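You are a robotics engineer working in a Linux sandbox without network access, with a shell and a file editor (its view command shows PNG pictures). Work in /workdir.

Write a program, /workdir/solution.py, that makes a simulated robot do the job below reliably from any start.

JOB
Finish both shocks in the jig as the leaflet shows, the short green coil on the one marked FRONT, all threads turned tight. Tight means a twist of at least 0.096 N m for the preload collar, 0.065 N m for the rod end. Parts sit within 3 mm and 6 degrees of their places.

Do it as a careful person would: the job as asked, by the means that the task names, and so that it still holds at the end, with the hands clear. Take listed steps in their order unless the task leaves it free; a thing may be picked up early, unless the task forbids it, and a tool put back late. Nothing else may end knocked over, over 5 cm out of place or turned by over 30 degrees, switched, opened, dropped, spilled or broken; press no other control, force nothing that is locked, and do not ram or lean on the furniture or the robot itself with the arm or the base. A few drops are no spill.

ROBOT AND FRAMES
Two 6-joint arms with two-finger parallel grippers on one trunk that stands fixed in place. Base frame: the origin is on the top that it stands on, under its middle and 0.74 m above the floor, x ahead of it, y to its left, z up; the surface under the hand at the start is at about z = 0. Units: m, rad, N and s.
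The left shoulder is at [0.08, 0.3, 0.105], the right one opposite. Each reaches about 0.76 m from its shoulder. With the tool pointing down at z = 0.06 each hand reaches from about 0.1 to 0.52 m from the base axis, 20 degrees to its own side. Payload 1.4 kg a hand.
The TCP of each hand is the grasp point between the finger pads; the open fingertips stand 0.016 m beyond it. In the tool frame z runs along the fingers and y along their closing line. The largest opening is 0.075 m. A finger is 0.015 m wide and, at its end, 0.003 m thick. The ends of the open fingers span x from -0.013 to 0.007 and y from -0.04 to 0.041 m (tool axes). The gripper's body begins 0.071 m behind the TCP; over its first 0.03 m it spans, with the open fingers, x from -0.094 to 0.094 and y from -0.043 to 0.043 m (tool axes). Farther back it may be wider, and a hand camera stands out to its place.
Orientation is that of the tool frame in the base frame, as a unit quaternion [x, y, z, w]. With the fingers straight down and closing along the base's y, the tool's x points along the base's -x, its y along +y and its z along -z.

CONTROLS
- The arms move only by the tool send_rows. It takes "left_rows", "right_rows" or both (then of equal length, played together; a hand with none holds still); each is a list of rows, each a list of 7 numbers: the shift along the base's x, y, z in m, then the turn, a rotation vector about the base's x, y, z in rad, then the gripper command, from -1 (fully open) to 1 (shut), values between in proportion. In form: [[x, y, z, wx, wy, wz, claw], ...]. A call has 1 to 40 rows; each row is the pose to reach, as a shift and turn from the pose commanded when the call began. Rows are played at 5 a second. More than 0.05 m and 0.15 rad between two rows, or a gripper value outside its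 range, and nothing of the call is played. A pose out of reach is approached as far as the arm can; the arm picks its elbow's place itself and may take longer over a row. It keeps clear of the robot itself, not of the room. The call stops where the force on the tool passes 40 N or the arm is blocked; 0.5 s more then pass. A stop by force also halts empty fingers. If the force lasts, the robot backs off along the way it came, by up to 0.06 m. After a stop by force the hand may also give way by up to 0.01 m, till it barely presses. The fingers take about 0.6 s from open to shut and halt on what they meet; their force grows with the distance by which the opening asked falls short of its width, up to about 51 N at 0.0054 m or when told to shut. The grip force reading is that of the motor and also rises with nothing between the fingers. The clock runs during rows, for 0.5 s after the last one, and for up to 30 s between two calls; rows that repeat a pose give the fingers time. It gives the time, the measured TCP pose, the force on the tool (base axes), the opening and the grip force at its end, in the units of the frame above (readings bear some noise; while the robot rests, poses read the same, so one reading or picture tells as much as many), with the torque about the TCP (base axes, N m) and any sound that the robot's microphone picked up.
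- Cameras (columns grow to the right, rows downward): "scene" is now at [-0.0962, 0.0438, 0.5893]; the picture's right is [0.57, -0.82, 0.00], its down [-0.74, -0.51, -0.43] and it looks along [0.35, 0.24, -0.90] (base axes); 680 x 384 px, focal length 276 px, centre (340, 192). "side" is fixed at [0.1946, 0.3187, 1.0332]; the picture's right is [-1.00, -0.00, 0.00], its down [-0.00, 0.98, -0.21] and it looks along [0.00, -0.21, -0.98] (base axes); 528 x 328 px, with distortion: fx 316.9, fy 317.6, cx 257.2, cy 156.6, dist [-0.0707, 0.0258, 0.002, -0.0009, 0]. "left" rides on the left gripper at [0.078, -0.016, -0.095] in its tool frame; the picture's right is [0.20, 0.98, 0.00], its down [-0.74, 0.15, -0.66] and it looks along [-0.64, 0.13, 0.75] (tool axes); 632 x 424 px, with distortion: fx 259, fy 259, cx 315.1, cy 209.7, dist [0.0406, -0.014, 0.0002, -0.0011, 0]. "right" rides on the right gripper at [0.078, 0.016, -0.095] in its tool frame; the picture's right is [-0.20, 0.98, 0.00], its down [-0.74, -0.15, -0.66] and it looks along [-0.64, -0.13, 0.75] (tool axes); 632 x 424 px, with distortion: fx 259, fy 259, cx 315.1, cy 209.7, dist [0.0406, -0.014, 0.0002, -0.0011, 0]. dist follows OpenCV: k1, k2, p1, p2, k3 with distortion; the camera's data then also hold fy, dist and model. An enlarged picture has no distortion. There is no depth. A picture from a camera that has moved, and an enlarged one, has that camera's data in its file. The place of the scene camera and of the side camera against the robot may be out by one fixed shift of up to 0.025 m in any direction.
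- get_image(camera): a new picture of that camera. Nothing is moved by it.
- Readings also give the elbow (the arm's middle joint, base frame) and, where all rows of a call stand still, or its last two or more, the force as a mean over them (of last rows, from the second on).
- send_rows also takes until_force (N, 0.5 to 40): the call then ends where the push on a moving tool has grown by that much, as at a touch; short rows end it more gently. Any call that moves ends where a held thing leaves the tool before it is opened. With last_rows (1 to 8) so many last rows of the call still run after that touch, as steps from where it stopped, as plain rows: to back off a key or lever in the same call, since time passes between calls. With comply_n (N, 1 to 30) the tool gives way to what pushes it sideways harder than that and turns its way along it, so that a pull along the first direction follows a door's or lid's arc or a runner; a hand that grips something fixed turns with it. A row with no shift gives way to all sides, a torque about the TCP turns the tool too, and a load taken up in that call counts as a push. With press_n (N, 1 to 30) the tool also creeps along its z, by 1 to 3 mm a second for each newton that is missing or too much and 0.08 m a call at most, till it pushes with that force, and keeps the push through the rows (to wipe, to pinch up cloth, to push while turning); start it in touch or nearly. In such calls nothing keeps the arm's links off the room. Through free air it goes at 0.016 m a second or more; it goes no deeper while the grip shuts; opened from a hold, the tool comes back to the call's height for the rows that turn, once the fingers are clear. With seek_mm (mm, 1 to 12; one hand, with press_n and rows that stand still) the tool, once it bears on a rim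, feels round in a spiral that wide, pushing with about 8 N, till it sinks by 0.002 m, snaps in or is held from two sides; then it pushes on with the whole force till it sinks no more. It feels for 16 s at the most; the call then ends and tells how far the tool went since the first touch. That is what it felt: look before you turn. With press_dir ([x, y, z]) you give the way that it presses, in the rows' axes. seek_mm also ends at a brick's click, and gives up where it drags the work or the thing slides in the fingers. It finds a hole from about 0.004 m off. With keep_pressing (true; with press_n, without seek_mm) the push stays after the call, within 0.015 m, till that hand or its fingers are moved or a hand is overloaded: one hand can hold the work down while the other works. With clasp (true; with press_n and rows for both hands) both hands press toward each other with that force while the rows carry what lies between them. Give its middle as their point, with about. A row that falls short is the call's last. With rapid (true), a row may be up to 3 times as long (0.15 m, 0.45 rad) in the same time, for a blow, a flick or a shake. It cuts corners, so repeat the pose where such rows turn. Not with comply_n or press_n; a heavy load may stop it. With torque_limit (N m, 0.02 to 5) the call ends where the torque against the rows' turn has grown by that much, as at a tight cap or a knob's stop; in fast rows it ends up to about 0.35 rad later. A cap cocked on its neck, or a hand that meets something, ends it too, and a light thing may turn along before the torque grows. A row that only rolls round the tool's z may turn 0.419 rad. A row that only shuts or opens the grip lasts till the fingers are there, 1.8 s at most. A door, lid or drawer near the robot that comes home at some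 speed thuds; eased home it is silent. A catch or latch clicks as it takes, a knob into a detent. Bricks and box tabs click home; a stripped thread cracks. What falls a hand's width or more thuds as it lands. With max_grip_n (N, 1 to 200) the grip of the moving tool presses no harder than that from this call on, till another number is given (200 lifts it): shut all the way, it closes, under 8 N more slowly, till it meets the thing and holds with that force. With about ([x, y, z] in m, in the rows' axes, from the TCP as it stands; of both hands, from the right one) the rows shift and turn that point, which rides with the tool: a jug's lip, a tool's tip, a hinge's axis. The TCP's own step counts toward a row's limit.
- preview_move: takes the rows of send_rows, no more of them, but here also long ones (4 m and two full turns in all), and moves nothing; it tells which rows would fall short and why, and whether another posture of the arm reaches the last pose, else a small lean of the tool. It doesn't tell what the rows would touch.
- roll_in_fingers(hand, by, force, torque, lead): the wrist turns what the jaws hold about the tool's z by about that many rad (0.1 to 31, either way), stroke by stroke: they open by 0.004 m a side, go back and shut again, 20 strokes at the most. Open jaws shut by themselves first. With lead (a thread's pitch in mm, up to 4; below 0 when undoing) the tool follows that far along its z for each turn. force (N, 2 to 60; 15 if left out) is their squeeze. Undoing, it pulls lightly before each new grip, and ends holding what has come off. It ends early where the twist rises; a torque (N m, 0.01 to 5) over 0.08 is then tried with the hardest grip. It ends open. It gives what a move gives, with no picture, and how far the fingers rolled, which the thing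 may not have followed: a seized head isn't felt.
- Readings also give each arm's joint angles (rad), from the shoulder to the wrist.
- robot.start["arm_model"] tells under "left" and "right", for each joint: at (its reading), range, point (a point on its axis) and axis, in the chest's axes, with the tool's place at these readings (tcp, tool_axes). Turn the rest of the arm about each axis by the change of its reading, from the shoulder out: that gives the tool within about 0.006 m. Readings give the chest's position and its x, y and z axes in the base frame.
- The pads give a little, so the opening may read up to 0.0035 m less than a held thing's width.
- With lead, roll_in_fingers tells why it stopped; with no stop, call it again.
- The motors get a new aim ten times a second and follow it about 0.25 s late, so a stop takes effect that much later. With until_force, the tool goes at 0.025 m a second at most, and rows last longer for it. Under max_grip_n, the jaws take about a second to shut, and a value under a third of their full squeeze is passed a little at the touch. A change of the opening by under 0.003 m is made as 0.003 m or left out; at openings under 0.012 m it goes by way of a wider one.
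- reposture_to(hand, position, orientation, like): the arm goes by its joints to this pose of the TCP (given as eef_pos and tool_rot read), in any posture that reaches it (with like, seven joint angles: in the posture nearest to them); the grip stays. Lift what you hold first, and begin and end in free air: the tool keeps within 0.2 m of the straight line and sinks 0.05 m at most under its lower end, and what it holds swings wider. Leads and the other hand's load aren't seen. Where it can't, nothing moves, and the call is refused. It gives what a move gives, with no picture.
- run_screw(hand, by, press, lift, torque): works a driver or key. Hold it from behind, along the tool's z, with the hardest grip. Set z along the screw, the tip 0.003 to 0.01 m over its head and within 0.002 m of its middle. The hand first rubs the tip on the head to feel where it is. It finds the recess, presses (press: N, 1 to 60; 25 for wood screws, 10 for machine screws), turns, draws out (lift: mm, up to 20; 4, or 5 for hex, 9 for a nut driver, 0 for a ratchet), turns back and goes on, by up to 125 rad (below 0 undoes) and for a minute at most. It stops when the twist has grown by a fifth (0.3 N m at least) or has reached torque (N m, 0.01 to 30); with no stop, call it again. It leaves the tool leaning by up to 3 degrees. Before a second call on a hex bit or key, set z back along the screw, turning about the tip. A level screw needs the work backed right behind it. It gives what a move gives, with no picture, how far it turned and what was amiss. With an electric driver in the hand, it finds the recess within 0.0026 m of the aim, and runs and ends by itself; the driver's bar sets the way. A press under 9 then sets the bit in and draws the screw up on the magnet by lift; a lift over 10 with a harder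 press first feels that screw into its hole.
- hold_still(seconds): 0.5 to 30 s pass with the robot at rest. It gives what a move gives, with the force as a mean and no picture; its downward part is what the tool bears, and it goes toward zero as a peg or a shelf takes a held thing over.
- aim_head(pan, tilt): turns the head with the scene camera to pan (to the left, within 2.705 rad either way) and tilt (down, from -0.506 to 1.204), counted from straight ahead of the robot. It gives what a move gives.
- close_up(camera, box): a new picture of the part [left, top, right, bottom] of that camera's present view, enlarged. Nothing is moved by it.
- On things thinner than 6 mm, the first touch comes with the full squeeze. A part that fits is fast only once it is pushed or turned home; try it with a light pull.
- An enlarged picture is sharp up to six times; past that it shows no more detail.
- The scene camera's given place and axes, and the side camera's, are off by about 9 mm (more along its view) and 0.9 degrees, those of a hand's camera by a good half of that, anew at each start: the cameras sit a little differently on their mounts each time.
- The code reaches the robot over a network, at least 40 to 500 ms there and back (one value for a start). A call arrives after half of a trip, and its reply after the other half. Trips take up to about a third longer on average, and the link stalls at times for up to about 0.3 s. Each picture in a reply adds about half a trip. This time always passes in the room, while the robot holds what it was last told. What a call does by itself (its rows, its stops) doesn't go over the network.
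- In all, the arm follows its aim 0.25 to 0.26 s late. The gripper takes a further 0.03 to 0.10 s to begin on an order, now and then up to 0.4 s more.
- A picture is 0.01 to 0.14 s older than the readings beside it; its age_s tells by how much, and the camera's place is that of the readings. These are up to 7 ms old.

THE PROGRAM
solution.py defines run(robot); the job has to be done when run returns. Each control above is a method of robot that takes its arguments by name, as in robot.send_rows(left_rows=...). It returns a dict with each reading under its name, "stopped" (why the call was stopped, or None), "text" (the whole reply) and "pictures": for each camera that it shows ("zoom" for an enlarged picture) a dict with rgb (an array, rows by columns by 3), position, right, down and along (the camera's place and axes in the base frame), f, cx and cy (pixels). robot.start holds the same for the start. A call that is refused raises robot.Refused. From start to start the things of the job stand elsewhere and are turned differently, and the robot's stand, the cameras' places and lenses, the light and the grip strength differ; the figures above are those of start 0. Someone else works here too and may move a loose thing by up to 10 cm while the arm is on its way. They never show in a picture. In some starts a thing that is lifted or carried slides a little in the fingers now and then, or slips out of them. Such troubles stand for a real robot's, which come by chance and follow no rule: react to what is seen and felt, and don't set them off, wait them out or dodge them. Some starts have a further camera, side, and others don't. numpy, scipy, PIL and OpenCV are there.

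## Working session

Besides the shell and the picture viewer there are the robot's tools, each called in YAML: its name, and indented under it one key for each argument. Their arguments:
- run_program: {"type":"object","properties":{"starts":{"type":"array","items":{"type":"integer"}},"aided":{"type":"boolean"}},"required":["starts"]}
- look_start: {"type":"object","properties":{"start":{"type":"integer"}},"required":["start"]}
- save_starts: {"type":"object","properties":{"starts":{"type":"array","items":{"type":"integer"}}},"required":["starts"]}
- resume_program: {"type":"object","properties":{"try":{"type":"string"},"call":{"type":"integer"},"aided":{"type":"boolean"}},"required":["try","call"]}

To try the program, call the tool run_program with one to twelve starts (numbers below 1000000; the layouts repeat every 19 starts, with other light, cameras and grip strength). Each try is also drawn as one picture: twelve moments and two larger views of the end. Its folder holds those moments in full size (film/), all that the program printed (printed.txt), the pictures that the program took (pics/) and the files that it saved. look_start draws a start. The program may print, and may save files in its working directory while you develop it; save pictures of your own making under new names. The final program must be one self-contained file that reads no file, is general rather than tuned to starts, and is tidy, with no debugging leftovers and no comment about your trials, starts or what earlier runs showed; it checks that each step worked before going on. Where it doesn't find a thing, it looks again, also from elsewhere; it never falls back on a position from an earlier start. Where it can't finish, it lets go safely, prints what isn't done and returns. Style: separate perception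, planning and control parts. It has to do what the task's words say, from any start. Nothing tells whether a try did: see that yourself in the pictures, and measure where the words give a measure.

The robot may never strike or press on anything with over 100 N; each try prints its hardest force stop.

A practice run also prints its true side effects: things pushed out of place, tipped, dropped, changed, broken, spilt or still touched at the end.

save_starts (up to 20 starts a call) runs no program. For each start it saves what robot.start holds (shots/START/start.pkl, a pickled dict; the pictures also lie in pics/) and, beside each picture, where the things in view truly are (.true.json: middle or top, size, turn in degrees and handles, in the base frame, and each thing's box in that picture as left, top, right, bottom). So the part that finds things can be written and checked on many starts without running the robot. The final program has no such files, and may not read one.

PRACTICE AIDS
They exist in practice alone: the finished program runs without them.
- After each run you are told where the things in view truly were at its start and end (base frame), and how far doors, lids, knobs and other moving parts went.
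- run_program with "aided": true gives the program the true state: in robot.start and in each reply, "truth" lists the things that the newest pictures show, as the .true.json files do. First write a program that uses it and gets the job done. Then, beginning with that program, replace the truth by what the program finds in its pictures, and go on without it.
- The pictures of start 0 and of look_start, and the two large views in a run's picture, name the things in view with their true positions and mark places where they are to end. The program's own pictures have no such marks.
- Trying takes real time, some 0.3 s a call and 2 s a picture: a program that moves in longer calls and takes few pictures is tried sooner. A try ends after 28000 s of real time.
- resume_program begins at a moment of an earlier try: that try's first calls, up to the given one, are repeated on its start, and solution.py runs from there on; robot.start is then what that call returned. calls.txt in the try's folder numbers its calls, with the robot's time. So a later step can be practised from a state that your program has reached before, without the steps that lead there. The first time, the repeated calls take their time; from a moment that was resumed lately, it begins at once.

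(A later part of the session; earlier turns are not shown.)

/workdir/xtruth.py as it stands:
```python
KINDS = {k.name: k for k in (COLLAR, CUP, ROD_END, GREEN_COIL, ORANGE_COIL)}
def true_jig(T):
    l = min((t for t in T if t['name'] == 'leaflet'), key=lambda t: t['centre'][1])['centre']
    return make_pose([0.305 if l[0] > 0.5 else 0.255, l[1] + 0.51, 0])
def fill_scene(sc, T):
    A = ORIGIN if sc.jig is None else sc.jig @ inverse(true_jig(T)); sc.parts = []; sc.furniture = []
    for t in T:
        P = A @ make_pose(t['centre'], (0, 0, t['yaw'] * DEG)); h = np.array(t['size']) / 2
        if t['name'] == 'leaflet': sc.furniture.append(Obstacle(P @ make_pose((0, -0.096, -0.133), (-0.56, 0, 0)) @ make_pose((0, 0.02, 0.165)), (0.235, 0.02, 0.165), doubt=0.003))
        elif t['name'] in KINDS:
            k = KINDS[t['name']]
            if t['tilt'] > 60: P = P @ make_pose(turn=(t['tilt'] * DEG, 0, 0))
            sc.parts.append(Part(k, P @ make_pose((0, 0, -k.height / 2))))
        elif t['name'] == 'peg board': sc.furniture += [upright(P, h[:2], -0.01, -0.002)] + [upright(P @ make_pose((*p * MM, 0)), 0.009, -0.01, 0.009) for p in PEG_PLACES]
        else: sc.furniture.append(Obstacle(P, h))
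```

```bash
cd /workdir; cat lg.sh; cat ed.py; cat ls.py; ls runs/034_start50 runs/034_start52
```

```text
#!/bin/bash
# lg.sh run_start [from to]
f=/workdir/runs/$1/log.txt
if [ -z "$2" ]; then grep -E ' > (take|set_down|recover|search)|SETBACK|!!|measure|END|Error' $f | grep -v 'torque grew' | sed 's/preload //g; s/short //g; s/long //g; s/spring //g; s/  */ /g; s/; the commanded pose.*//' | cut -c1-130
else awk -v a=$2 -v b=$3 '{n=($1=="!!")?$2:$1} n>=a&&n<=b' $f | sed 's/preload //g; s/short //g; s/long //g; s/spring //g; s/  */ /g' | cut -c1-${W:-170}; fi
def sub(path, *pairs):
    s=open(path).read()
    for a,b in zip(pairs[::2],pairs[1::2]):
        assert a in s,(path,a); s=s.replace(a,b)
    open(path,'w').write(s)
def between(path,a,b,new):
    s=open(path).read(); i=s.index(a); j=s.index(b,i) if b else len(s); open(path,'w').write(s[:i]+new+s[j:])
exec(open('/workdir/dv.py').read())
import types,os
exec(open('/workdir/xtruth.py').read())
class U(pickle.Unpickler):
    def find_class(s,m,n): return globals()[n] if n in globals() and not m.startswith(('numpy','builtins','scipy')) else super().find_class(m,n)
def job(path): return U(open(path,'rb')).load()[0]
def snaps(r,s):
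    out=[]
    for side,m,n,pose,robot in s.snapshots:
        v=loadview(r,n);v.moved(pose@inverse(v.pose));v.robot=robot;out.append(v)
    return out
def short(k): return k.name.split()[-2 if k in COILS else -1]
def plan_map(s,T=None):
    sc=s.scene;im=np.full((*MAP_SIZE,3),255,np.uint8)
    for c in sc.clutter: im[c.aside==0]=cv2.applyColorMap(np.uint8([[c.half[2]/0.14*255+30]]),cv2.COLORMAP_JET)[0,0]
    t=Scene(sc.calibration)
    if T: fill_scene(t,T)
    for O,col in ((t.bodies(),(0,0,0)),(sc.bodies(),(0,160,0))):
      for o in O: cv2.polylines(im,[cv2.convexHull(np.int32((o.points()-MAP_CORNER)[:,1::-1]*1000))],True,col,2)
    return im[::-1,::-1]
runs/034_start50:
calls.txt
done0.pkl
done1.pkl
done2.pkl
done3.pkl
done4.pkl
done5.pkl
done6.pkl
film
film.png
log.txt
pics
printed.txt
solution.py
survey.pkl
views

runs/034_start52:
calls.txt
done0.pkl
film
film.png
log.txt
pics
printed.txt
solution.py
survey.pkl
views
```

```bash
cd /workdir && cat runs/034_start50/printed.txt | tail -30; grep -n "meet the robot" runs/034_start50/log.txt | cut -c1-330 | head -30; grep -l "meet the robot" runs/*/log.txt
```

```text
REAR rod end: out of reach; trying again
REAR rod end: out of reach; trying again
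REAR rod end: out of reach; trying again
REAR rod end: out of reach; trying again
REAR rod end: out of reach; trying again
REAR rod end: out of reach; trying again
REAR rod end: out of reach; trying again
Stopped: out of reach.
Not done: REAR rod end.
521:  !! 639 send_rows None ["left hand out of reach, approached as far as the arm can: row 11 (row 11: the arm would meet the robot's body; short by 0.011 m and 0.07 rad)"]
526:  !! 642 send_rows None ["right hand out of reach, approached as far as the arm can: row 20 (row 20: the arm would meet the robot's body; short by 0.012 m and 0.017 rad)"]
531:  !! 644 send_rows None ["right hand out of reach, approached as far as the arm can: row 5 (row 5: the arm would meet the robot's body; short by 0.01 m and 0.052 rad)"]
538:  !! 650 send_rows None ["left hand out of reach, approached as far as the arm can: row 1 (row 1: the arm would meet the robot's body; short by 0.006 m and 0.017 rad)"]
547:  !! 656 send_rows None ["right hand out of reach, approached as far as the arm can: row 21 (row 21: the arm would meet the robot's body; short by 0.011 m and 0.017 rad)"]
552:  !! 659 send_rows None ["left hand out of reach, approached as far as the arm can: row 14 (row 14: the arm would meet the robot's body; short by 0.01 m and 0.105 rad)"]
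557:  !! 662 send_rows None ["right hand out of reach, approached as far as the arm can: row 21 (row 21: the arm would meet the robot's body; short by 0.013 m and 0.017 rad)"]
562:  !! 665 send_rows None ["left hand out of reach, approached as far as the arm can: row 15 (row 15: the arm would meet the robot's body; short by 0.005 m and 0.035 rad)"]
563:  !! 666 send_rows None ["left hand out of reach, approached as far as the arm can: row 2 (row 2: the arm would meet the robot's body; short by 0.007 m and 0.035 rad)"]
566:  !! 668 send_rows None ["left hand out of reach, approached as far as the arm can: row 1 (row 1: the arm would meet the robot's body; short by 0.007 m and 0.017 rad)"]
runs/018_start5/log.txt
runs/030_start53/log.txt
runs/032_start53/log.txt
runs/034_start50/log.txt
```

```bash
cd /workdir && W=260 ./lg.sh 034_start50 630 672; grep -B3 "meet the robot" runs/030_start53/log.txt runs/032_start53/log.txt | cut -c1-280 | head -30; cat xjob.py x7.py devtail.py; ls x*.py
```

```text
 !! 631 send_rows stopped in row 3 (left hand): the torque grew by the amount asked; the commanded pose is now the measured one ['stopped in row 3 (left hand): the torque grew by the amount asked; the commanded pose is now the measured one']
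 631 SETBACK in follow: stopped in row 3 (left hand): the torque grew by the amount asked; the commanded pose is now the measured one
 632 follow -> lag [-0.3 -0.1 -1.7] j[-1 0 -6 -2 -3 38] F[ 0.4 -2.6 0.6] M[0.02 0.05 0.3 ] gap 14.4
 632 bears_twist -> True
 632 stroke -> True
 634 follow -> lag [1.7 2.5 1.1] j[-5 3 1 -4 8 0] F[ 0.2 -0.7 1.3] M[ 0.03 -0.02 0.05] gap 24.3
 635 follow -> lag [-0.7 -0.1 -0. ] j[-1 -5 6 -7 -6 -2] F[ 2.1 -0.9 1.4] M[ 0.01 -0.01 -0.05] gap 24.3
 636 visit [0.25 0.05 0.06] -> left
 637 add_jig -> Fit(0.80,57,<[253.6 9. 0.8] z[-0. 0. 1.]>)[-0. 0.2 0.4 1.4 1.2 -1. ]
 638 fit_part rod end -> Fit(0.56,71,<[253.4 52.2 119.1] z[ 0.02 -0.02 1. ]>)
 638 measure rod end FRONT -> 0.0012
638 > complete rod end REAR t=1269
 638 > take Pick(left rod end<[114.6 219.3 11.3] z[ 0.11 -0.98 -0.15]> 3.14 th68 w23 True) t=1269
 !! 639 send_rows None ["left hand out of reach, approached as far as the arm can: row 11 (row 11: the arm would meet the robot's body; by 0.011 m and 0.07 rad)"]
 639 SETBACK in take: out of reach
 639 > recover t=1273
 640 follow -> lag [-0.3 1.7 -4.7] j[ -1 -14 -15 12 0 -1] F[ 0.9 0.4 -1.7] M[-0.02 -0.06 -0.07] gap 23.6
 640 > take Pick(right rod end<[114.6 219.3 11.3] z[ 0.11 -0.98 -0.15]> 2.14 th-52 w23 True) t=1275
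 !! 642 send_rows None ["right hand out of reach, approached as far as the arm can: row 20 (row 20: the arm would meet the robot's body; by 0.012 m and 0.017 rad)"]
 642 SETBACK in take: out of reach
 642 > recover t=1284
 643 follow -> lag [ -1.3 -1. -16.9] j[ -2 -31 -5 0 0 0] F[ 0.4 1.4 -1.9] M[ 0.04 -0.03 -0.03] gap 23.2
 643 > take Pick(right rod end<[114.6 219.3 11.3] z[ 0.11 -0.98 -0.15]> 2.04 th-59 w22 False) t=1286
 !! 644 send_rows None ["right hand out of reach, approached as far as the arm can: row 5 (row 5: the arm would meet the robot's body; by 0.01 m and 0.052 rad)"]
 644 SETBACK in take: out of reach
 644 > recover t=1288
 645 follow -> lag [ -0.2 0.1 -11.9] j[ -1 -17 -15 16 -2 -2] F[-0.8 0.2 -0.6] M[ 0.08 -0.02 0. ] gap 23.2
 645 > take Pick(left rod end<[114.6 219.3 11.3] z[ 0.11 -0.98 -0.15]> 1.96 th68 w23 True) t=1289
 648 settle -> [ 1.5 -0.2 0.1 -0.5 -0.1 0.7]
 649 fit_part rod end -> Fit(0.83,153,<[114. 220.3 8.4] z[ 0.12 -0.98 -0.16]>)
 !! 650 send_rows None ["left hand out of reach, approached as far as the arm can: row 1 (row 1: the arm would meet the robot's body; by 0.006 m and 0.017 rad)"]
 650 SETBACK in settle: out of reach
 650 SETBACK in take: out of reach
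 650 > recover t=1303
 651 follow -> lag [-1.1 1.3 -3.6] j[ 5 -12 -12 10 1 6] F[ 0.3 0.5 -2.8] M[-0.02 -0.01 -0.01] gap 23.6
 651 > search [0.12 0.21 0.01] 0.1200 8 t=1304
 652 visit [0.12 0.2 0.01] -> left
 654 fit_part rod end -> Fit(0.92,106,<[115. 220.9 8.5] z[ 0.11 -0.98 -0.15]>)
 654 > take Pick(right rod end<[115. 220.9 8.5] z[ 0.11 -0.98 -0.15]> 1.80 th-52 w23 True) t=1307
 !! 656 send_rows None ["right hand out of reach, approached as far as the arm can: row 21 (row 21: the arm would meet the robot's body; by 0.011 m and 0.017 rad)"]
 656 SETBACK in take: out of reach
 656 > recover t=1318
 657 follow -> lag [ 1.1 -1.7 -15.4] j[ 2 -23 -16 14 -1 1] F[ 1.2 2. -1.2] M[ 0. 0.06 -0.04] gap 23.2
 657 > take Pick(left rod end<[115. 220.9 8.5] z[ 0.11 -0.98 -0.15]> 1.62 th68 w23 True) t=1319
 !! 659 send_rows None ["left hand out of reach, approached as far as the arm can: row 14 (row 14: the arm would meet the robot's body; by 0.01 m and 0.105 rad)"]
 659 SETBACK in take: out of reach
 659 > recover t=1328
 660 follow -> lag [-3.2 4.9 -2.9] j[ 5 -8 -21 0 -1 -1] F[ 0.3 -0.3 -0.9] M[-0.05 -0.03 0.02] gap 23.2
 660 > take Pick(right rod end<[115. 220.9 8.5] z[ 0.11 -0.98 -0.15]> 1.38 th-52 w23 True) t=1330
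 !! 662 send_rows None ["right hand out of reach, approached as far as the arm can: row 21 (row 21: the arm would meet the robot's body; by 0.013 m and 0.017 rad)"]
 662 SETBACK in take: out of reach
 662 > recover t=1339
 663 follow -> lag [ 0.1 -3.1 -15. ] j[ 2 -19 -19 10 4 4] F[-0.3 0.8 -1.6] M[ 0.05 0.01 -0.05] gap 23.2
 663 > take Pick(left rod end<[115. 220.9 8.5] z[ 0.11 -0.98 -0.15]> 1.21 th68 w23 True) t=1341
 !! 665 send_rows None ["left hand out of reach, approached as far as the arm can: row 15 (row 15: the arm would meet the robot's body; by 0.005 m and 0.035 rad)"]
 !! 666 send_rows None ["left hand out of reach, approached as far as the arm can: row 2 (row 2: the arm would meet the robot's body; by 0.007 m and 0.035 rad)"]
 666 settle -> [ 1.9 2.4 1. 1.2 0.2 -0.1]
 667 fit_part rod end -> Fit(0.77,145,<[114.2 219.9 8. ] z[ 0.12 -0.98 -0.17]>)
 !! 668 send_rows None ["left hand out of reach, approached as far as the arm can: row 1 (row 1: the arm would meet the robot's body; by 0.007 m and 0.017 rad)"]
 668 SETBACK in settle: out of reach
 668 SETBACK in take: out of reach
 668 SETBACK in complete: out of reach
runs/030_start53/log.txt-  459 fit_part spring cup -> Fit(0.95,164,<[ 145.3 -252.     1.9] z[ 0.01 -0.01  1.  ]>)
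runs/030_start53/log.txt-  460 settle  -> [-0.  -0.2 -0.   0.1 -0.3 -0.1]
runs/030_start53/log.txt-  461 fit_part spring cup -> Fit(0.96,163,<[ 145.2 -252.1    2. ] z[ 0.01 -0.01  1.  ]>)
runs/030_start53/log.txt:  !! 462 send_rows None ["right hand out of reach, approached as far as the arm can: row 1 (row 1: the arm would meet the robot's body; short by 0.008 m and 0.0 rad)"]
--
runs/032_start53/log.txt-200 visit [ 0.18 -0.07  0.01] -> right
runs/032_start53/log.txt-EXTRA 201 preload collar ([0.191, -0.072, 0.015], -151.0, 90, {'foot_top_z': [-0.003, 0.033]})
runs/032_start53/log.txt-201 > take Pick(left preload collar<[174.9 242.9   0.3] z[ 0.04 -0.01  1.  ]> 3.41 th40 w39 True) t=330
runs/032_start53/log.txt:  !! 203 send_rows None ["left hand out of reach, approached as far as the arm can: row 10 (row 10: the arm would meet the robot's body; short by 0.009 m and 0.052 rad)"]
def fmt(x):
    if isinstance(x, np.ndarray) and x.shape == (4, 4): return '<%s z%s>' % ((x[:3, 3] * 1000).round(1), x[:3, 2].round(3))
    if isinstance(x, Fit): return 'Fit(%.2f,%d,%s)' % (x.support, x.count, fmt(x.pose))
    if isinstance(x, Pick): H = inverse(x.tool) @ x.pose; return 'Pick(%s %s %.2f th%d w%d %s)' % (x.arm.side, fmt(x.part), x.score, np.arctan2(-H[0, 2], -H[2, 2]) / DEG, x.opening * 1000, x.direct)
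    if isinstance(x, Part): return x.kind.name + fmt(x.pose)
    if isinstance(x, Strokes): return 'Strokes(%s p%d %s)' % (x.arm.side, x.pitch / DEG, x.headings[[0, -1]] / DEG)
    if isinstance(x, float): return '%.4f' % x
    if isinstance(x, (list, tuple)): return '[' + ', '.join(map(fmt, x[:9])) + ']'
    return getattr(x, 'name', getattr(x, 'side', str(x)[:40]))
DEPTH = [0]
def traced(owner, name, before=False, args=True, after=None):
    f = getattr(owner, name) if owner else globals()[name]
    def g(*a, **k):
        A = ' '.join(map(fmt, a[1:None if args is True else 2])) if args else ''
        if before: log(' ' * DEPTH[0] + '%d > %s %s' % (Spy.n, name, A), 't=%.0f' % (Spy.last or {}).get('time_s', 0))
        DEPTH[0] += 1
        try: r = f(*a, **k)
        except Setback as e: log(' ' * DEPTH[0] + '%d SETBACK in %s: %s' % (Spy.n, name, e)); raise
        finally: DEPTH[0] -= 1
        if not before: log(' ' * DEPTH[0] + '%d %s %s -> %s' % (Spy.n, name, A, after(*a) if after else fmt(r)))
        return r
    if owner: setattr(owner, name, g)
    else: globals()[name] = g
def armstate(a, *_): return 'lag %s j%s F%s M%s gap %.1f' % ((difference(a.reading, a.command)[:3] * 1000).round(1), ((a.kinematics.joints(a.command) - a.motors) * 1000).round().astype(int), a.force.round(1), a.moment, a.gap * 1000) + (' part ' + fmt(a.pose @ a.held.pose) if a.held else '')
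for n in ('take', 'set_down', 'tighten', 'recover', 'complete', 'search'): traced(Job, n, True)
traced(Threading, 'run', True); traced(Screwing, 'run', True); traced(Workplace, 'measure'); traced(Planner, 'strokes'); traced(Screwing, 'stroke'); traced(Screwing, 'bears_twist')
traced(None, 'fit_part', args=1); traced(None, 'fit_fingers', args=False); traced(Workplace, 'visit', args=1); traced(Calibration, 'add_jig', args=False, after=lambda s, h, q, c, f: fmt(f) + str((h.play * 1000).round(1)))
traced(Workplace, 'check_hold', after=lambda s, a: fmt(a.held) + str(true_things(a.held.kind.name, a.pose[:3, 3]) or '')[:40])
traced(Arm, 'follow', args=False, after=armstate); traced(Arm, 'settle', args=False, after=lambda a, g, *_: str((difference(a.pose, g) * SC).round(1)))
def save(job, name):
    job.snapshots = [s if isinstance(s[0], str) else (s[0].side, s[1], s[2].n, s[2].pose, s[3]) for s in job.snapshots]; log('SAVE', name, Spy.n); pickle.dump((job, Spy.n), open(name + '.pkl', 'wb'))
def restore(robot, path):
    s, Spy.n = pickle.load(open('/workdir/runs/' + path + '.pkl', 'rb')); s.robot = robot
    for a in s.arms: a.robot = a.camera.robot = robot
    return s
def overlay(view, shapes, name):
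    img = np.clip(view.rgb[..., ::-1] * 140, 0, 255).astype(np.uint8)
    for k, shape in enumerate(shapes):
        P, N, M = visible_edges(view, shape, [x for o in shapes if o is not shape for x in o] + view.hidden, 3 * norm(shape[0][1][:3, 3] - view.eye) / view.focal)
        for u in view.project(P): cv2.circle(img, (int(round(u[0])), int(round(u[1]))), 1, ((0, 255, 0), (255, 0, 255), (0, 255, 255))[k % 3], -1)
    cv2.imwrite(name, img)

_run, _survey, _complete = run, Job.survey, Job.complete
def survey(s): _survey(s); s.T = s.robot.start.get('truth'); save(s, 'survey'); log('PARTS', fmt(s.scene.parts), fmt(s.scene.missing()))
def complete(s, kind, shock): _complete(s, kind, shock); save(s, 'done%d' % len(s.done))
Job.survey, Job.complete = survey, complete
def run(robot):
    try: _run(Spy(robot))
    except Exception: log(traceback.format_exc()); print('CRASH')
    log('END cpu', time.process_time())
_fp = fit_part
def fit_part(view, kind, *a):
    f = _fp(view, kind, *a); view.fits = getattr(view, 'fits', []) + [(kind.name, f.pose, f.support)]; pickle.dump(view.fits, open(f'views/{view.n:03d}.fit', 'wb')); return f

# ---- development scaffolding ----
import pickle, time, os, traceback
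np.set_printoptions(precision=2, suppress=True, linewidth=170)
SC = np.array([1000] * 3 + [180 / np.pi] * 3)
LOG = open('log.txt', 'w')
def log(*a): print(*a, file=LOG, flush=True)
class Spy:
    n = 0
    last = None
    truth = None
    def __init__(s, rb): _register(); s.rb = rb; s.start = rb.start; s.Refused = rb.Refused
    def __getattr__(s, name):
        if name.startswith('__'): raise AttributeError(name)
        def f(**k):
            r = getattr(s.rb, name)(**k); Spy.n += 1
            if 'time_s' in r: Spy.last = r
            if 'zoom' in r.get('pictures', {}): cv2.imwrite(f'views/{Spy.n:03d}.png', r['pictures']['zoom']['rgb'][..., ::-1], [cv2.IMWRITE_PNG_COMPRESSION, 1])
            if r.get('truth'): Spy.truth = r['truth']
            odd = [l for l in r['text'].split('\n') if not l.startswith(('time_s', 'left_', 'right_', 'chest', 'head', 'taken', 'stops so far')) and 'joints allow' not in l and 'of its own' not in l]
            if odd or r['stopped']: log('  !!', Spy.n, name, r['stopped'], odd)
            return r
        return f
    def __reduce__(s): return (int, ())
def true_things(name, near):
    T = [t for t in Spy.truth or [] if t['name'] == name]
    if T:
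        t = min(T, key=lambda t: norm(np.array(t['centre']) - near)); return t['centre'], t['yaw'], t['tilt'], {k: v for k, v in t.items() if k not in ('name', 'centre', 'yaw', 'tilt', 'box', 'size')}
_look = Arm.look
os.makedirs('views', exist_ok=True)
def look_logged(self, points=None):
    v = _look(self, points); v.n = Spy.n
    pickle.dump(dict(side=self.side, pose=v.pose, tool=self.pose, gap=self.gap, grey=self.camera.grey, f=v.focal, cx=v.centre[0] + .5, cy=v.centre[1] + .5, motors=self.motors), open(f'views/{Spy.n:03d}.pkl', 'wb'))
    return v
Arm.look = look_logged

import sys, types
def _register():
    m = types.ModuleType(__name__); m.__dict__.update(globals()); sys.modules[__name__] = m
Kind.__reduce__ = Shock.__reduce__ = lambda s: [n for n, v in globals().items() if v is s and n.isupper()][0]
x1.py
x10.py
x11.py
x2.py
x3.py
x4.py
x5.py
x6.py
x7.py
x8.py
x9.py
xbase.py
xjob.py
xtruth.py
```

```bash
cd /workdir && cat src/a_geometry.py | sed -n 85,187p; ls runs/034_start50/film
```

```text
    count = 1 + int(max(norm(change[:3]) / shift, norm(change[3:]) / turn))
    return [moved(start, *(share * change).reshape(2, 3)) for share in np.linspace(0, 1, count + 1)]


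def spun(angles):
    """A stack of poses turned about z."""
    return np.array([make_pose(turn=angle * Z) for angle in angles])


def cube(centre, half):
    return centre + half * np.array(list(itertools.product((-1, 1), repeat=3)))


def ramp(value, zero, one):
    return np.clip((value - zero) / (one - zero), 0, 1)


class Lathe:
    """A solid of revolution. Its outline runs counter-clockwise as (radius, height, material) in mm."""

    def __init__(self, *outline):
        self.outline = MM * np.array([corner[:2] for corner in outline], float)
        self.materials = np.array([corner[2] for corner in outline[:-1]])

    def contours(self, eye, spacing):
        """Points and tangents along the rims and the silhouette lines."""
        points, tangents = [], []
        for radius, height in np.unique(self.outline, axis=0):
            if radius > 0:
                angle = np.linspace(0, 2 * np.pi, max(12, int(2 * np.pi * radius / spacing)), endpoint=False)
                points.append(np.c_[radius * np.cos(angle), radius * np.sin(angle), 0 * angle + height])
                tangents.append(np.c_[-np.sin(angle), np.cos(angle), 0 * angle])
        for (r0, z0), (r1, z1) in zip(self.outline, self.outline[1:]):
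            cosine = (r0 + (r1 - r0) * (eye[2] - z0) / (z1 - z0)) / max(norm(eye[:2]), 1e-9) if z1 != z0 else 2
            for side in (-1, 1) if abs(cosine) < 1 else ():
                angle = np.arctan2(eye[1], eye[0]) + side * np.arccos(cosine)
                out = np.array([np.cos(angle), np.sin(angle), 0])
                line, tangent = sample_line(r0 * out + z0 * Z, r1 * out + z1 * Z, spacing)
                points.append(line)
                tangents.append(tangent)
        return np.vstack(points), np.vstack(tangents)

    def cast(self, eye, rays):
        """Distance and material of the first hit of each ray."""
        (r0, z0), (r1, z1) = self.outline[:-1].T[..., None], self.outline[1:].T[..., None]
        flat = z1 == z0
        slope = (r1 - r0) / np.where(flat, 1, z1 - z0)
        base, gain = r0 + slope * (eye[2] - z0), slope * rays[:, 2]
        across, along = (rays[:, :2] ** 2).sum(1), rays[:, :2] @ eye[:2]
        a, b, c = across - gain ** 2, along - base * gain, eye[:2] @ eye[:2] - base ** 2
        with np.errstate(invalid="ignore", divide="ignore"):
            t = (z0 - eye[2]) / rays[:, 2]
            radius = np.sqrt(eye[:2] @ eye[:2] + 2 * t * along + t * t * across)
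            depth = np.where(flat & (t > 0) & ((radius - r0) * (radius - r1) <= 0), t, np.inf)
            for side in (-1, 1):
                t = (side * np.sqrt(b * b - a * c) - b) / a
                height = eye[2] + t * rays[:, 2]
                depth = np.where(~flat & (t > 0) & ((height - z0) * (height - z1) <= 0) & (t < depth), t, depth)
        return depth.min(0), self.materials[depth.argmin(0)]


class Block:
    """The convex hull of corners given in mm."""

    def __init__(self, corners, material):
        self.corners = MM * np.array(corners, float)
        self.material = material
        hull = ConvexHull(self.corners)
        self.planes = np.unique(hull.equations.round(9), axis=0)
        self.edges = [np.intersect1d(hull.simplices[i], hull.simplices[j])
                      for i, others in enumerate(hull.neighbors) for j in others
                      if i < j and hull.equations[i, :3] @ hull.equations[j, :3] < 0.995]

    def contours(self, eye, spacing):
        lines = [sample_line(*self.corners[edge], spacing) for edge in self.edges]
        return np.vstack([line for line, _ in lines]), np.vstack([tangent for _, tangent in lines])

    def cast(self, eye, rays):
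        slope = rays @ self.planes[:, :3].T
        t = -(self.planes[:, :3] @ eye + self.planes[:, 3]) / np.where(slope == 0, 1e-12, slope)
        enter, leave = np.where(slope < 0, t, 0).max(1), np.where(slope >= 0, t, np.inf).min(1)
        return np.where(enter < leave, enter, np.inf), np.full(len(rays), self.material)


def sample_line(start, end, spacing):
    count = max(1, int(norm(end - start) / spacing))
    share = (np.arange(count)[:, None] + 0.5) / count
    return start + share * (end - start), np.tile(unit(end - start), (count, 1))


def placed(shape, pose):
    """A shape is a list of (solid, pose); this gives it in the frame that pose is given in."""
    return [(solid, pose @ own) for solid, own in shape]


def cast(shape, eye, rays):
    depth, material = np.full(len(rays), np.inf), np.zeros(len(rays), int)
    for solid, pose in shape:
        distance, kind = solid.cast((eye - pose[:3, 3]) @ pose[:3, :3], rays @ pose[:3, :3])
        nearer = distance < depth
        depth[nearer], material[nearer] = distance[nearer], kind[nearer]
    return depth, material

00_0s.png
01_47s.png
02_87s.png
03_148s.png
04_211s.png
05_326s.png
06_458s.png
07_672s.png
08_786s.png
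09_972s.png
10_1139s.png
11_1357s.png
```

```bash
cd /workdir && cat src/d_calib.py && cat sh.py && python sh.py 2 0.9 034_50:649,653 && grep -n "rod end" runs/034_start50/printed.txt | head
```

```text
# =============================================================================
# Perception: where the hands and their cameras truly are
# =============================================================================

LINK_MASSES = np.array([0, 1.4, 1.0, 0.47, 0.4, 0.7])


class HandModel:
    """One arm's errors: its camera's mount (6), its joints' zeros (6) and their sag under gravity (6)."""

    SPREAD = np.r_[[5 * MM] * 3, [0.4 * DEG] * 3, np.array([1, 1, 1, 2.5, 2.5, 2.5]) * DEG,
                   np.array([0.01, 0.02, 0.02, 0.15, 0.15, 0.01]) * DEG]
    EXPECTED = np.r_[np.zeros(12), np.array([0, 0.035, 0.02, 0.55, 0.62, 0]) * DEG]
    PLAY = np.array([1.5, 1.0, 1.0, 2.0, 2.5, 2.5]) / 1000

    def __init__(self, kinematics, mount):
        self.kinematics, self.nominal_mount = kinematics, mount
        self.errors = self.EXPECTED.copy()
        self.play = np.zeros(6)

    @property
    def mount(self):
        return moved(self.nominal_mount, self.errors[:3], self.errors[3:6])

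    def gravity_torques(self, q):
        tool, points, axes = self.kinematics.links(q)
        centres = np.vstack([(points[:4] + points[1:5]) / 2, points[4:] + np.outer((0.02, 0.07), tool[:3, 2])])
        levers = np.triu(np.tile(LINK_MASSES, (6, 1)))
        levers = levers @ centres - levers.sum(1)[:, None] * points
        return 9.81 * (axes[:, 1] * levers[:, 0] - axes[:, 0] * levers[:, 1])

    def offsets(self, q):
        """The true joint angles less the read ones."""
        return self.errors[6:12] + self.errors[12:] * self.gravity_torques(q) + self.play

    def camera(self, q):
        return self.kinematics.pose(q + self.offsets(q)) @ self.mount

    def sensitivity(self, q, about):
        """The camera's shift (taken at the point about) and turn for a change in each of the errors."""
        true = q + self.offsets(q)
        tool, joints = self.kinematics.pose(true), self.kinematics.jacobian(true, about)
        axes, lever = tool[:3, :3], about - (tool @ self.mount)[:3, 3]
        mount = np.block([[axes, -skew(lever) @ axes], [0 * axes, axes]])
        return np.c_[mount, joints, joints * self.gravity_torques(q)]


class Calibration:
    """Fits both arms' errors and the jig's place to every sighting of the jig and of the fingers."""

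    def __init__(self, hands):
        self.hands = hands
        self.jig = None
        self.sightings = []
        self.mounts = {}

    def add_fingers(self, hand, fit):
        """fit is that of the fingers in the tool's frame, seen from the nominal mount."""
        mount = inverse(fit.pose) @ hand.nominal_mount
        to_origin = np.block([[np.eye(3), skew(mount[:3, 3])], [np.zeros((3, 3)), np.eye(3)]])
        hand.errors[:6] = difference(mount, hand.nominal_mount)
        self.mounts[hand] = hand.errors[:6].copy(), to_origin.T @ fit.information @ to_origin

    def add_jig(self, hand, q, camera, fit):
        if self.jig is None:
            self.jig = make_pose(fit.pose[:3, 3] * (1, 1, 0))
        noise = np.linalg.inv(fit.information + np.eye(6)) + np.diag([0.1 * MM] * 3 + [0.03 * DEG] * 3) ** 2
        self.sightings = [s for s in self.sightings if s[0] is not hand or np.abs(s[1] - q).max() > 0.05]
        self.sightings.append((hand, q, inverse(camera) @ fit.pose, noise))
        plays = [each.play for each in self.hands]
        for each in self.hands:
            each.play = np.zeros(6)
        for _ in range(3 if len(self.sightings) < 10 else 1):
            self.improve()
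        residual, slope, covariance = self.compare(*self.sightings[-1])
        for each, play in zip(self.hands, plays):
            each.play = play
        hand.play = hand.PLAY ** 2 * (slope[:, 6:12].T @ np.linalg.solve(covariance, residual))

    def compare(self, hand, q, seen, noise):
        slope = hand.sensitivity(q, self.jig[:3, 3])
        covariance = noise + slope[:, 6:12] * hand.PLAY ** 2 @ slope[:, 6:12].T
        return difference(self.jig, hand.camera(q) @ seen), slope, covariance

    def improve(self):
        """One Gauss-Newton step; the unknowns are the jig's x, y and heading, then each hand's errors."""
        size = len(HandModel.SPREAD)
        first = {hand: 3 + size * i for i, hand in enumerate(self.hands)}
        normal = np.diag(np.r_[1.0, 1.0, 1.0, np.tile(HandModel.SPREAD ** -2, len(self.hands))])
        gradient = normal @ np.concatenate([np.zeros(3)] + [hand.EXPECTED - hand.errors for hand in self.hands])
        for hand, (errors, information) in self.mounts.items():
            block = slice(first[hand], first[hand] + 6)
            normal[block, block] += information
            gradient[block] += information @ (errors - hand.errors[:6])
        for hand, *sighting in self.sightings:
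            residual, slope, covariance = self.compare(hand, *sighting)
            jacobian = np.zeros((6, len(normal)))
            jacobian[(0, 1, 5), (0, 1, 2)] = -1
            jacobian[:, first[hand]:first[hand] + size] = slope
            weight = np.linalg.inv(covariance)
            if len(self.sightings) >= 10:
                weight /= np.sqrt(1 + residual @ weight @ residual / 40)
            normal += jacobian.T @ weight @ jacobian
            gradient += jacobian.T @ weight @ residual
        step = np.linalg.solve(normal, gradient)
        self.jig = moved(self.jig, (*step[:2], 0), step[2] * Z)
        for hand in self.hands:
            hand.errors += step[first[hand]:first[hand] + size]

# sh.py cols scale run:n run:n ...  -> v/a.png, with the logged fit drawn
exec(open('ls.py').read())
import re
ims=[]
for a in sys.argv[3:]:
    r,ns=a.split(':');r='runs/'+r.replace('_','_start')
    for n in map(int,ns.split(',')):
        v=loadview(r,n);im=v.raw[...,::-1].copy()
        if os.path.exists(f'{r}/views/{n:03d}.fit'):
            for name,P,sup in pickle.load(open(f'{r}/views/{n:03d}.fit','rb')): im=draw(v,placed(KINDS[name].shape,P),img=im);a+=' %.2f'%sup
        cv2.putText(im,r[-6:]+':%d'%n,(3,18),0,0.6,(0,255,255),1);ims.append(im)
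mont(ims,'v/a.png',int(sys.argv[1]),float(sys.argv[2]))
1:REAR rod end: out of reach; trying again
2:REAR rod end: out of reach; trying again
3:REAR rod end: out of reach; trying again
4:REAR rod end: out of reach; trying again
5:REAR rod end: out of reach; trying again
6:REAR rod end: out of reach; trying again
7:REAR rod end: out of reach; trying again
9:Not done: REAR rod end.
```

View /workdir/v/a.png

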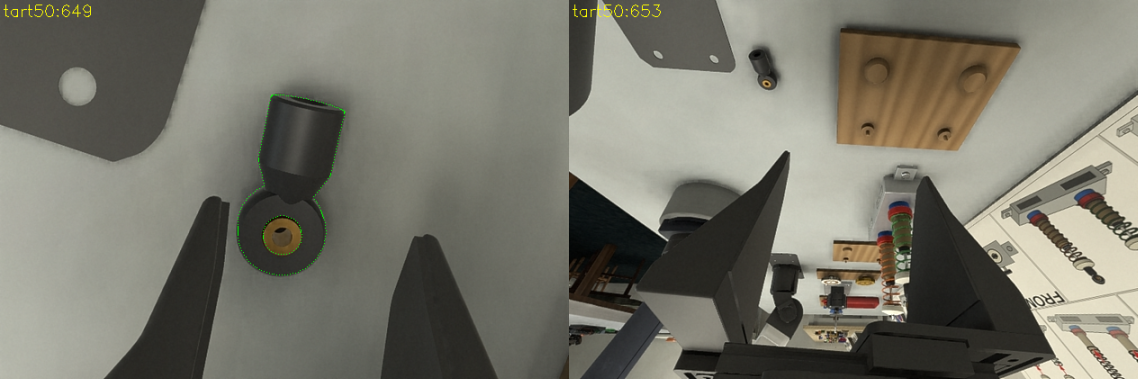

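```bash
cd /workdir && grep -l preview x*.py t*.py; cat mk.sh; sed -n 1,84p src/a_geometry.py | grep -n "def \|^[A-Z]" ; grep -n "class Kinematics" -A62 src/b_shapes.py; grep -m5 preview runs/018_start5/log.txt | cut -c1-400
```

```text
#!/bin/bash
cd /workdir; cat src/*.py devtail.py "$@" > solution.py; python3 -c "import ast;ast.parse(open('solution.py').read())"
12:MM = 0.001
13:DEG = np.pi / 180
14:X, Y, Z = np.eye(3)
21:def norm(v):
25:def unit(v):
29:def skew(v):
33:def rotation(vector):
41:def rotation_vector(matrix):
49:def swing(a, b):
55:def make_pose(position=(0, 0, 0), turn=(0, 0, 0)):
62:def inverse(pose):
66:def transform(pose, points):
70:def moved(pose, shift=(0, 0, 0), turn=(0, 0, 0), about=None):
77:def difference(goal, pose):
82:def straight(start, goal, shift, turn):
111:class Kinematics:
112-    """Closed-form kinematics: azimuth, three pitch joints, a sideways joint and a roll."""
113-
114-    def __init__(self, model, chest):
115-        points, axes = np.array(model["point"])[JOINTS] + chest, np.array(model["axis"])[JOINTS]
116-        tool = make_pose(model["tcp"] + chest, Rotation.from_matrix(np.transpose(model["tool_axes"])).as_matrix())
117-        wrist = points[4] + axes[4] * ((points[5] - points[4]) @ axes[4])
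118-        self.base = np.r_[points[0, :2], points[1, 2]]
119-        self.reach_offset = norm((points[1] - points[0])[:2])
120-        self.lengths = np.linalg.norm(np.diff([*points[1:4], wrist], axis=0), axis=1)
121-        self.tool_offset = (tool[:3, 3] - wrist) @ tool[:3, :3]
122-        joints = self.joints(tool)
123-        signs = np.sign((self.links(joints)[2] * axes).sum(1))
124-        limits = joints + signs * (np.array(model["range"])[JOINTS].T - np.array(model["at"])[JOINTS])
125-        self.lower, self.upper = limits.min(0), limits.max(0)
126-
127-    def links(self, q):
128-        """The tool's pose, and a point and the direction of each joint's axis; q may be a stack."""
129-        pitches = np.cumsum(q[..., 1:4], axis=-1)
130-        plane = axis_rotations(Z, q[..., 0])
131-        out, across = plane[..., 0], plane[..., 1]
132-        points = [self.base + 0 * out, self.base + self.reach_offset * out]
133-        for i, length in enumerate(self.lengths):
134-            pitch = pitches[..., i, None]
135-            points.append(points[-1] + length * (np.sin(pitch) * out + np.cos(pitch) * Z))
136-        wrist = plane @ axis_rotations(Y, pitches[..., 2]) @ axis_rotations(X, q[..., 4])
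137-        tool = np.zeros((*q.shape[:-1], 4, 4))
138-        tool[..., :3, :3] = wrist @ axis_rotations(Z, q[..., 5])
139-        tool[..., :3, 3] = points[-1] + tool[..., :3, :3] @ self.tool_offset
140-        tool[..., 3, 3] = 1
141-        axes = [Z + 0 * out, across, across, across, wrist[..., 0], wrist[..., 2]]
142-        return tool, np.stack(points + points[-1:], -2), np.stack(axes, -2)
143-
144-    def pose(self, q):
145-        return self.links(q)[0]
146-
147-    def jacobian(self, q, about):
148-        _, points, axes = self.links(q)
149-        return np.c_[np.cross(axes, about - points), axes].T
150-
151-    def joints(self, tool):
152-        """The joint angles for a pose or a stack of poses; NaN where it is out of reach."""
153-        wrist = tool[..., :3, 3] - tool[..., :3, :3] @ self.tool_offset - self.base
154-        azimuth = np.arctan2(wrist[..., 1], wrist[..., 0])
155-        local = axis_rotations(Z, -azimuth) @ tool[..., :3, :3]
156-        pitch = np.arctan2(local[..., 0, 2], local[..., 2, 2]) % (2 * np.pi)
157-        upper_arm, forearm, hand = self.lengths
158-        out = np.hypot(wrist[..., 0], wrist[..., 1]) - self.reach_offset - hand * np.sin(pitch)
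159-        up = wrist[..., 2] - hand * np.cos(pitch)
160-        with np.errstate(invalid="ignore"):
161-            elbow = np.arccos((out ** 2 + up ** 2 - upper_arm ** 2 - forearm ** 2) / (2 * upper_arm * forearm))
162-            sideways = -np.arcsin(local[..., 1, 2])
163-        shoulder = np.arctan2(out, up) - np.arctan2(forearm * np.sin(elbow), upper_arm + forearm * np.cos(elbow))
164-        roll = np.arctan2(local[..., 1, 0], local[..., 1, 1])
165-        return np.stack([azimuth, shoulder, elbow, pitch - shoulder - elbow, sideways, roll], -1)
166-
167-    def margin(self, q):
168-        """How far the joints are from their ends and from the stretched elbow and wrist; -1 if out of reach."""
169-        keep_off = np.array([0, 0, 0.3, 0, 0.15, 0])
170-        return np.nan_to_num(np.minimum(q - self.lower - keep_off, self.upper - keep_off - q).min(-1), nan=-1)
171-
172-
173-def hand_axes(heading, pitch=0.0, lean=0.0):
```

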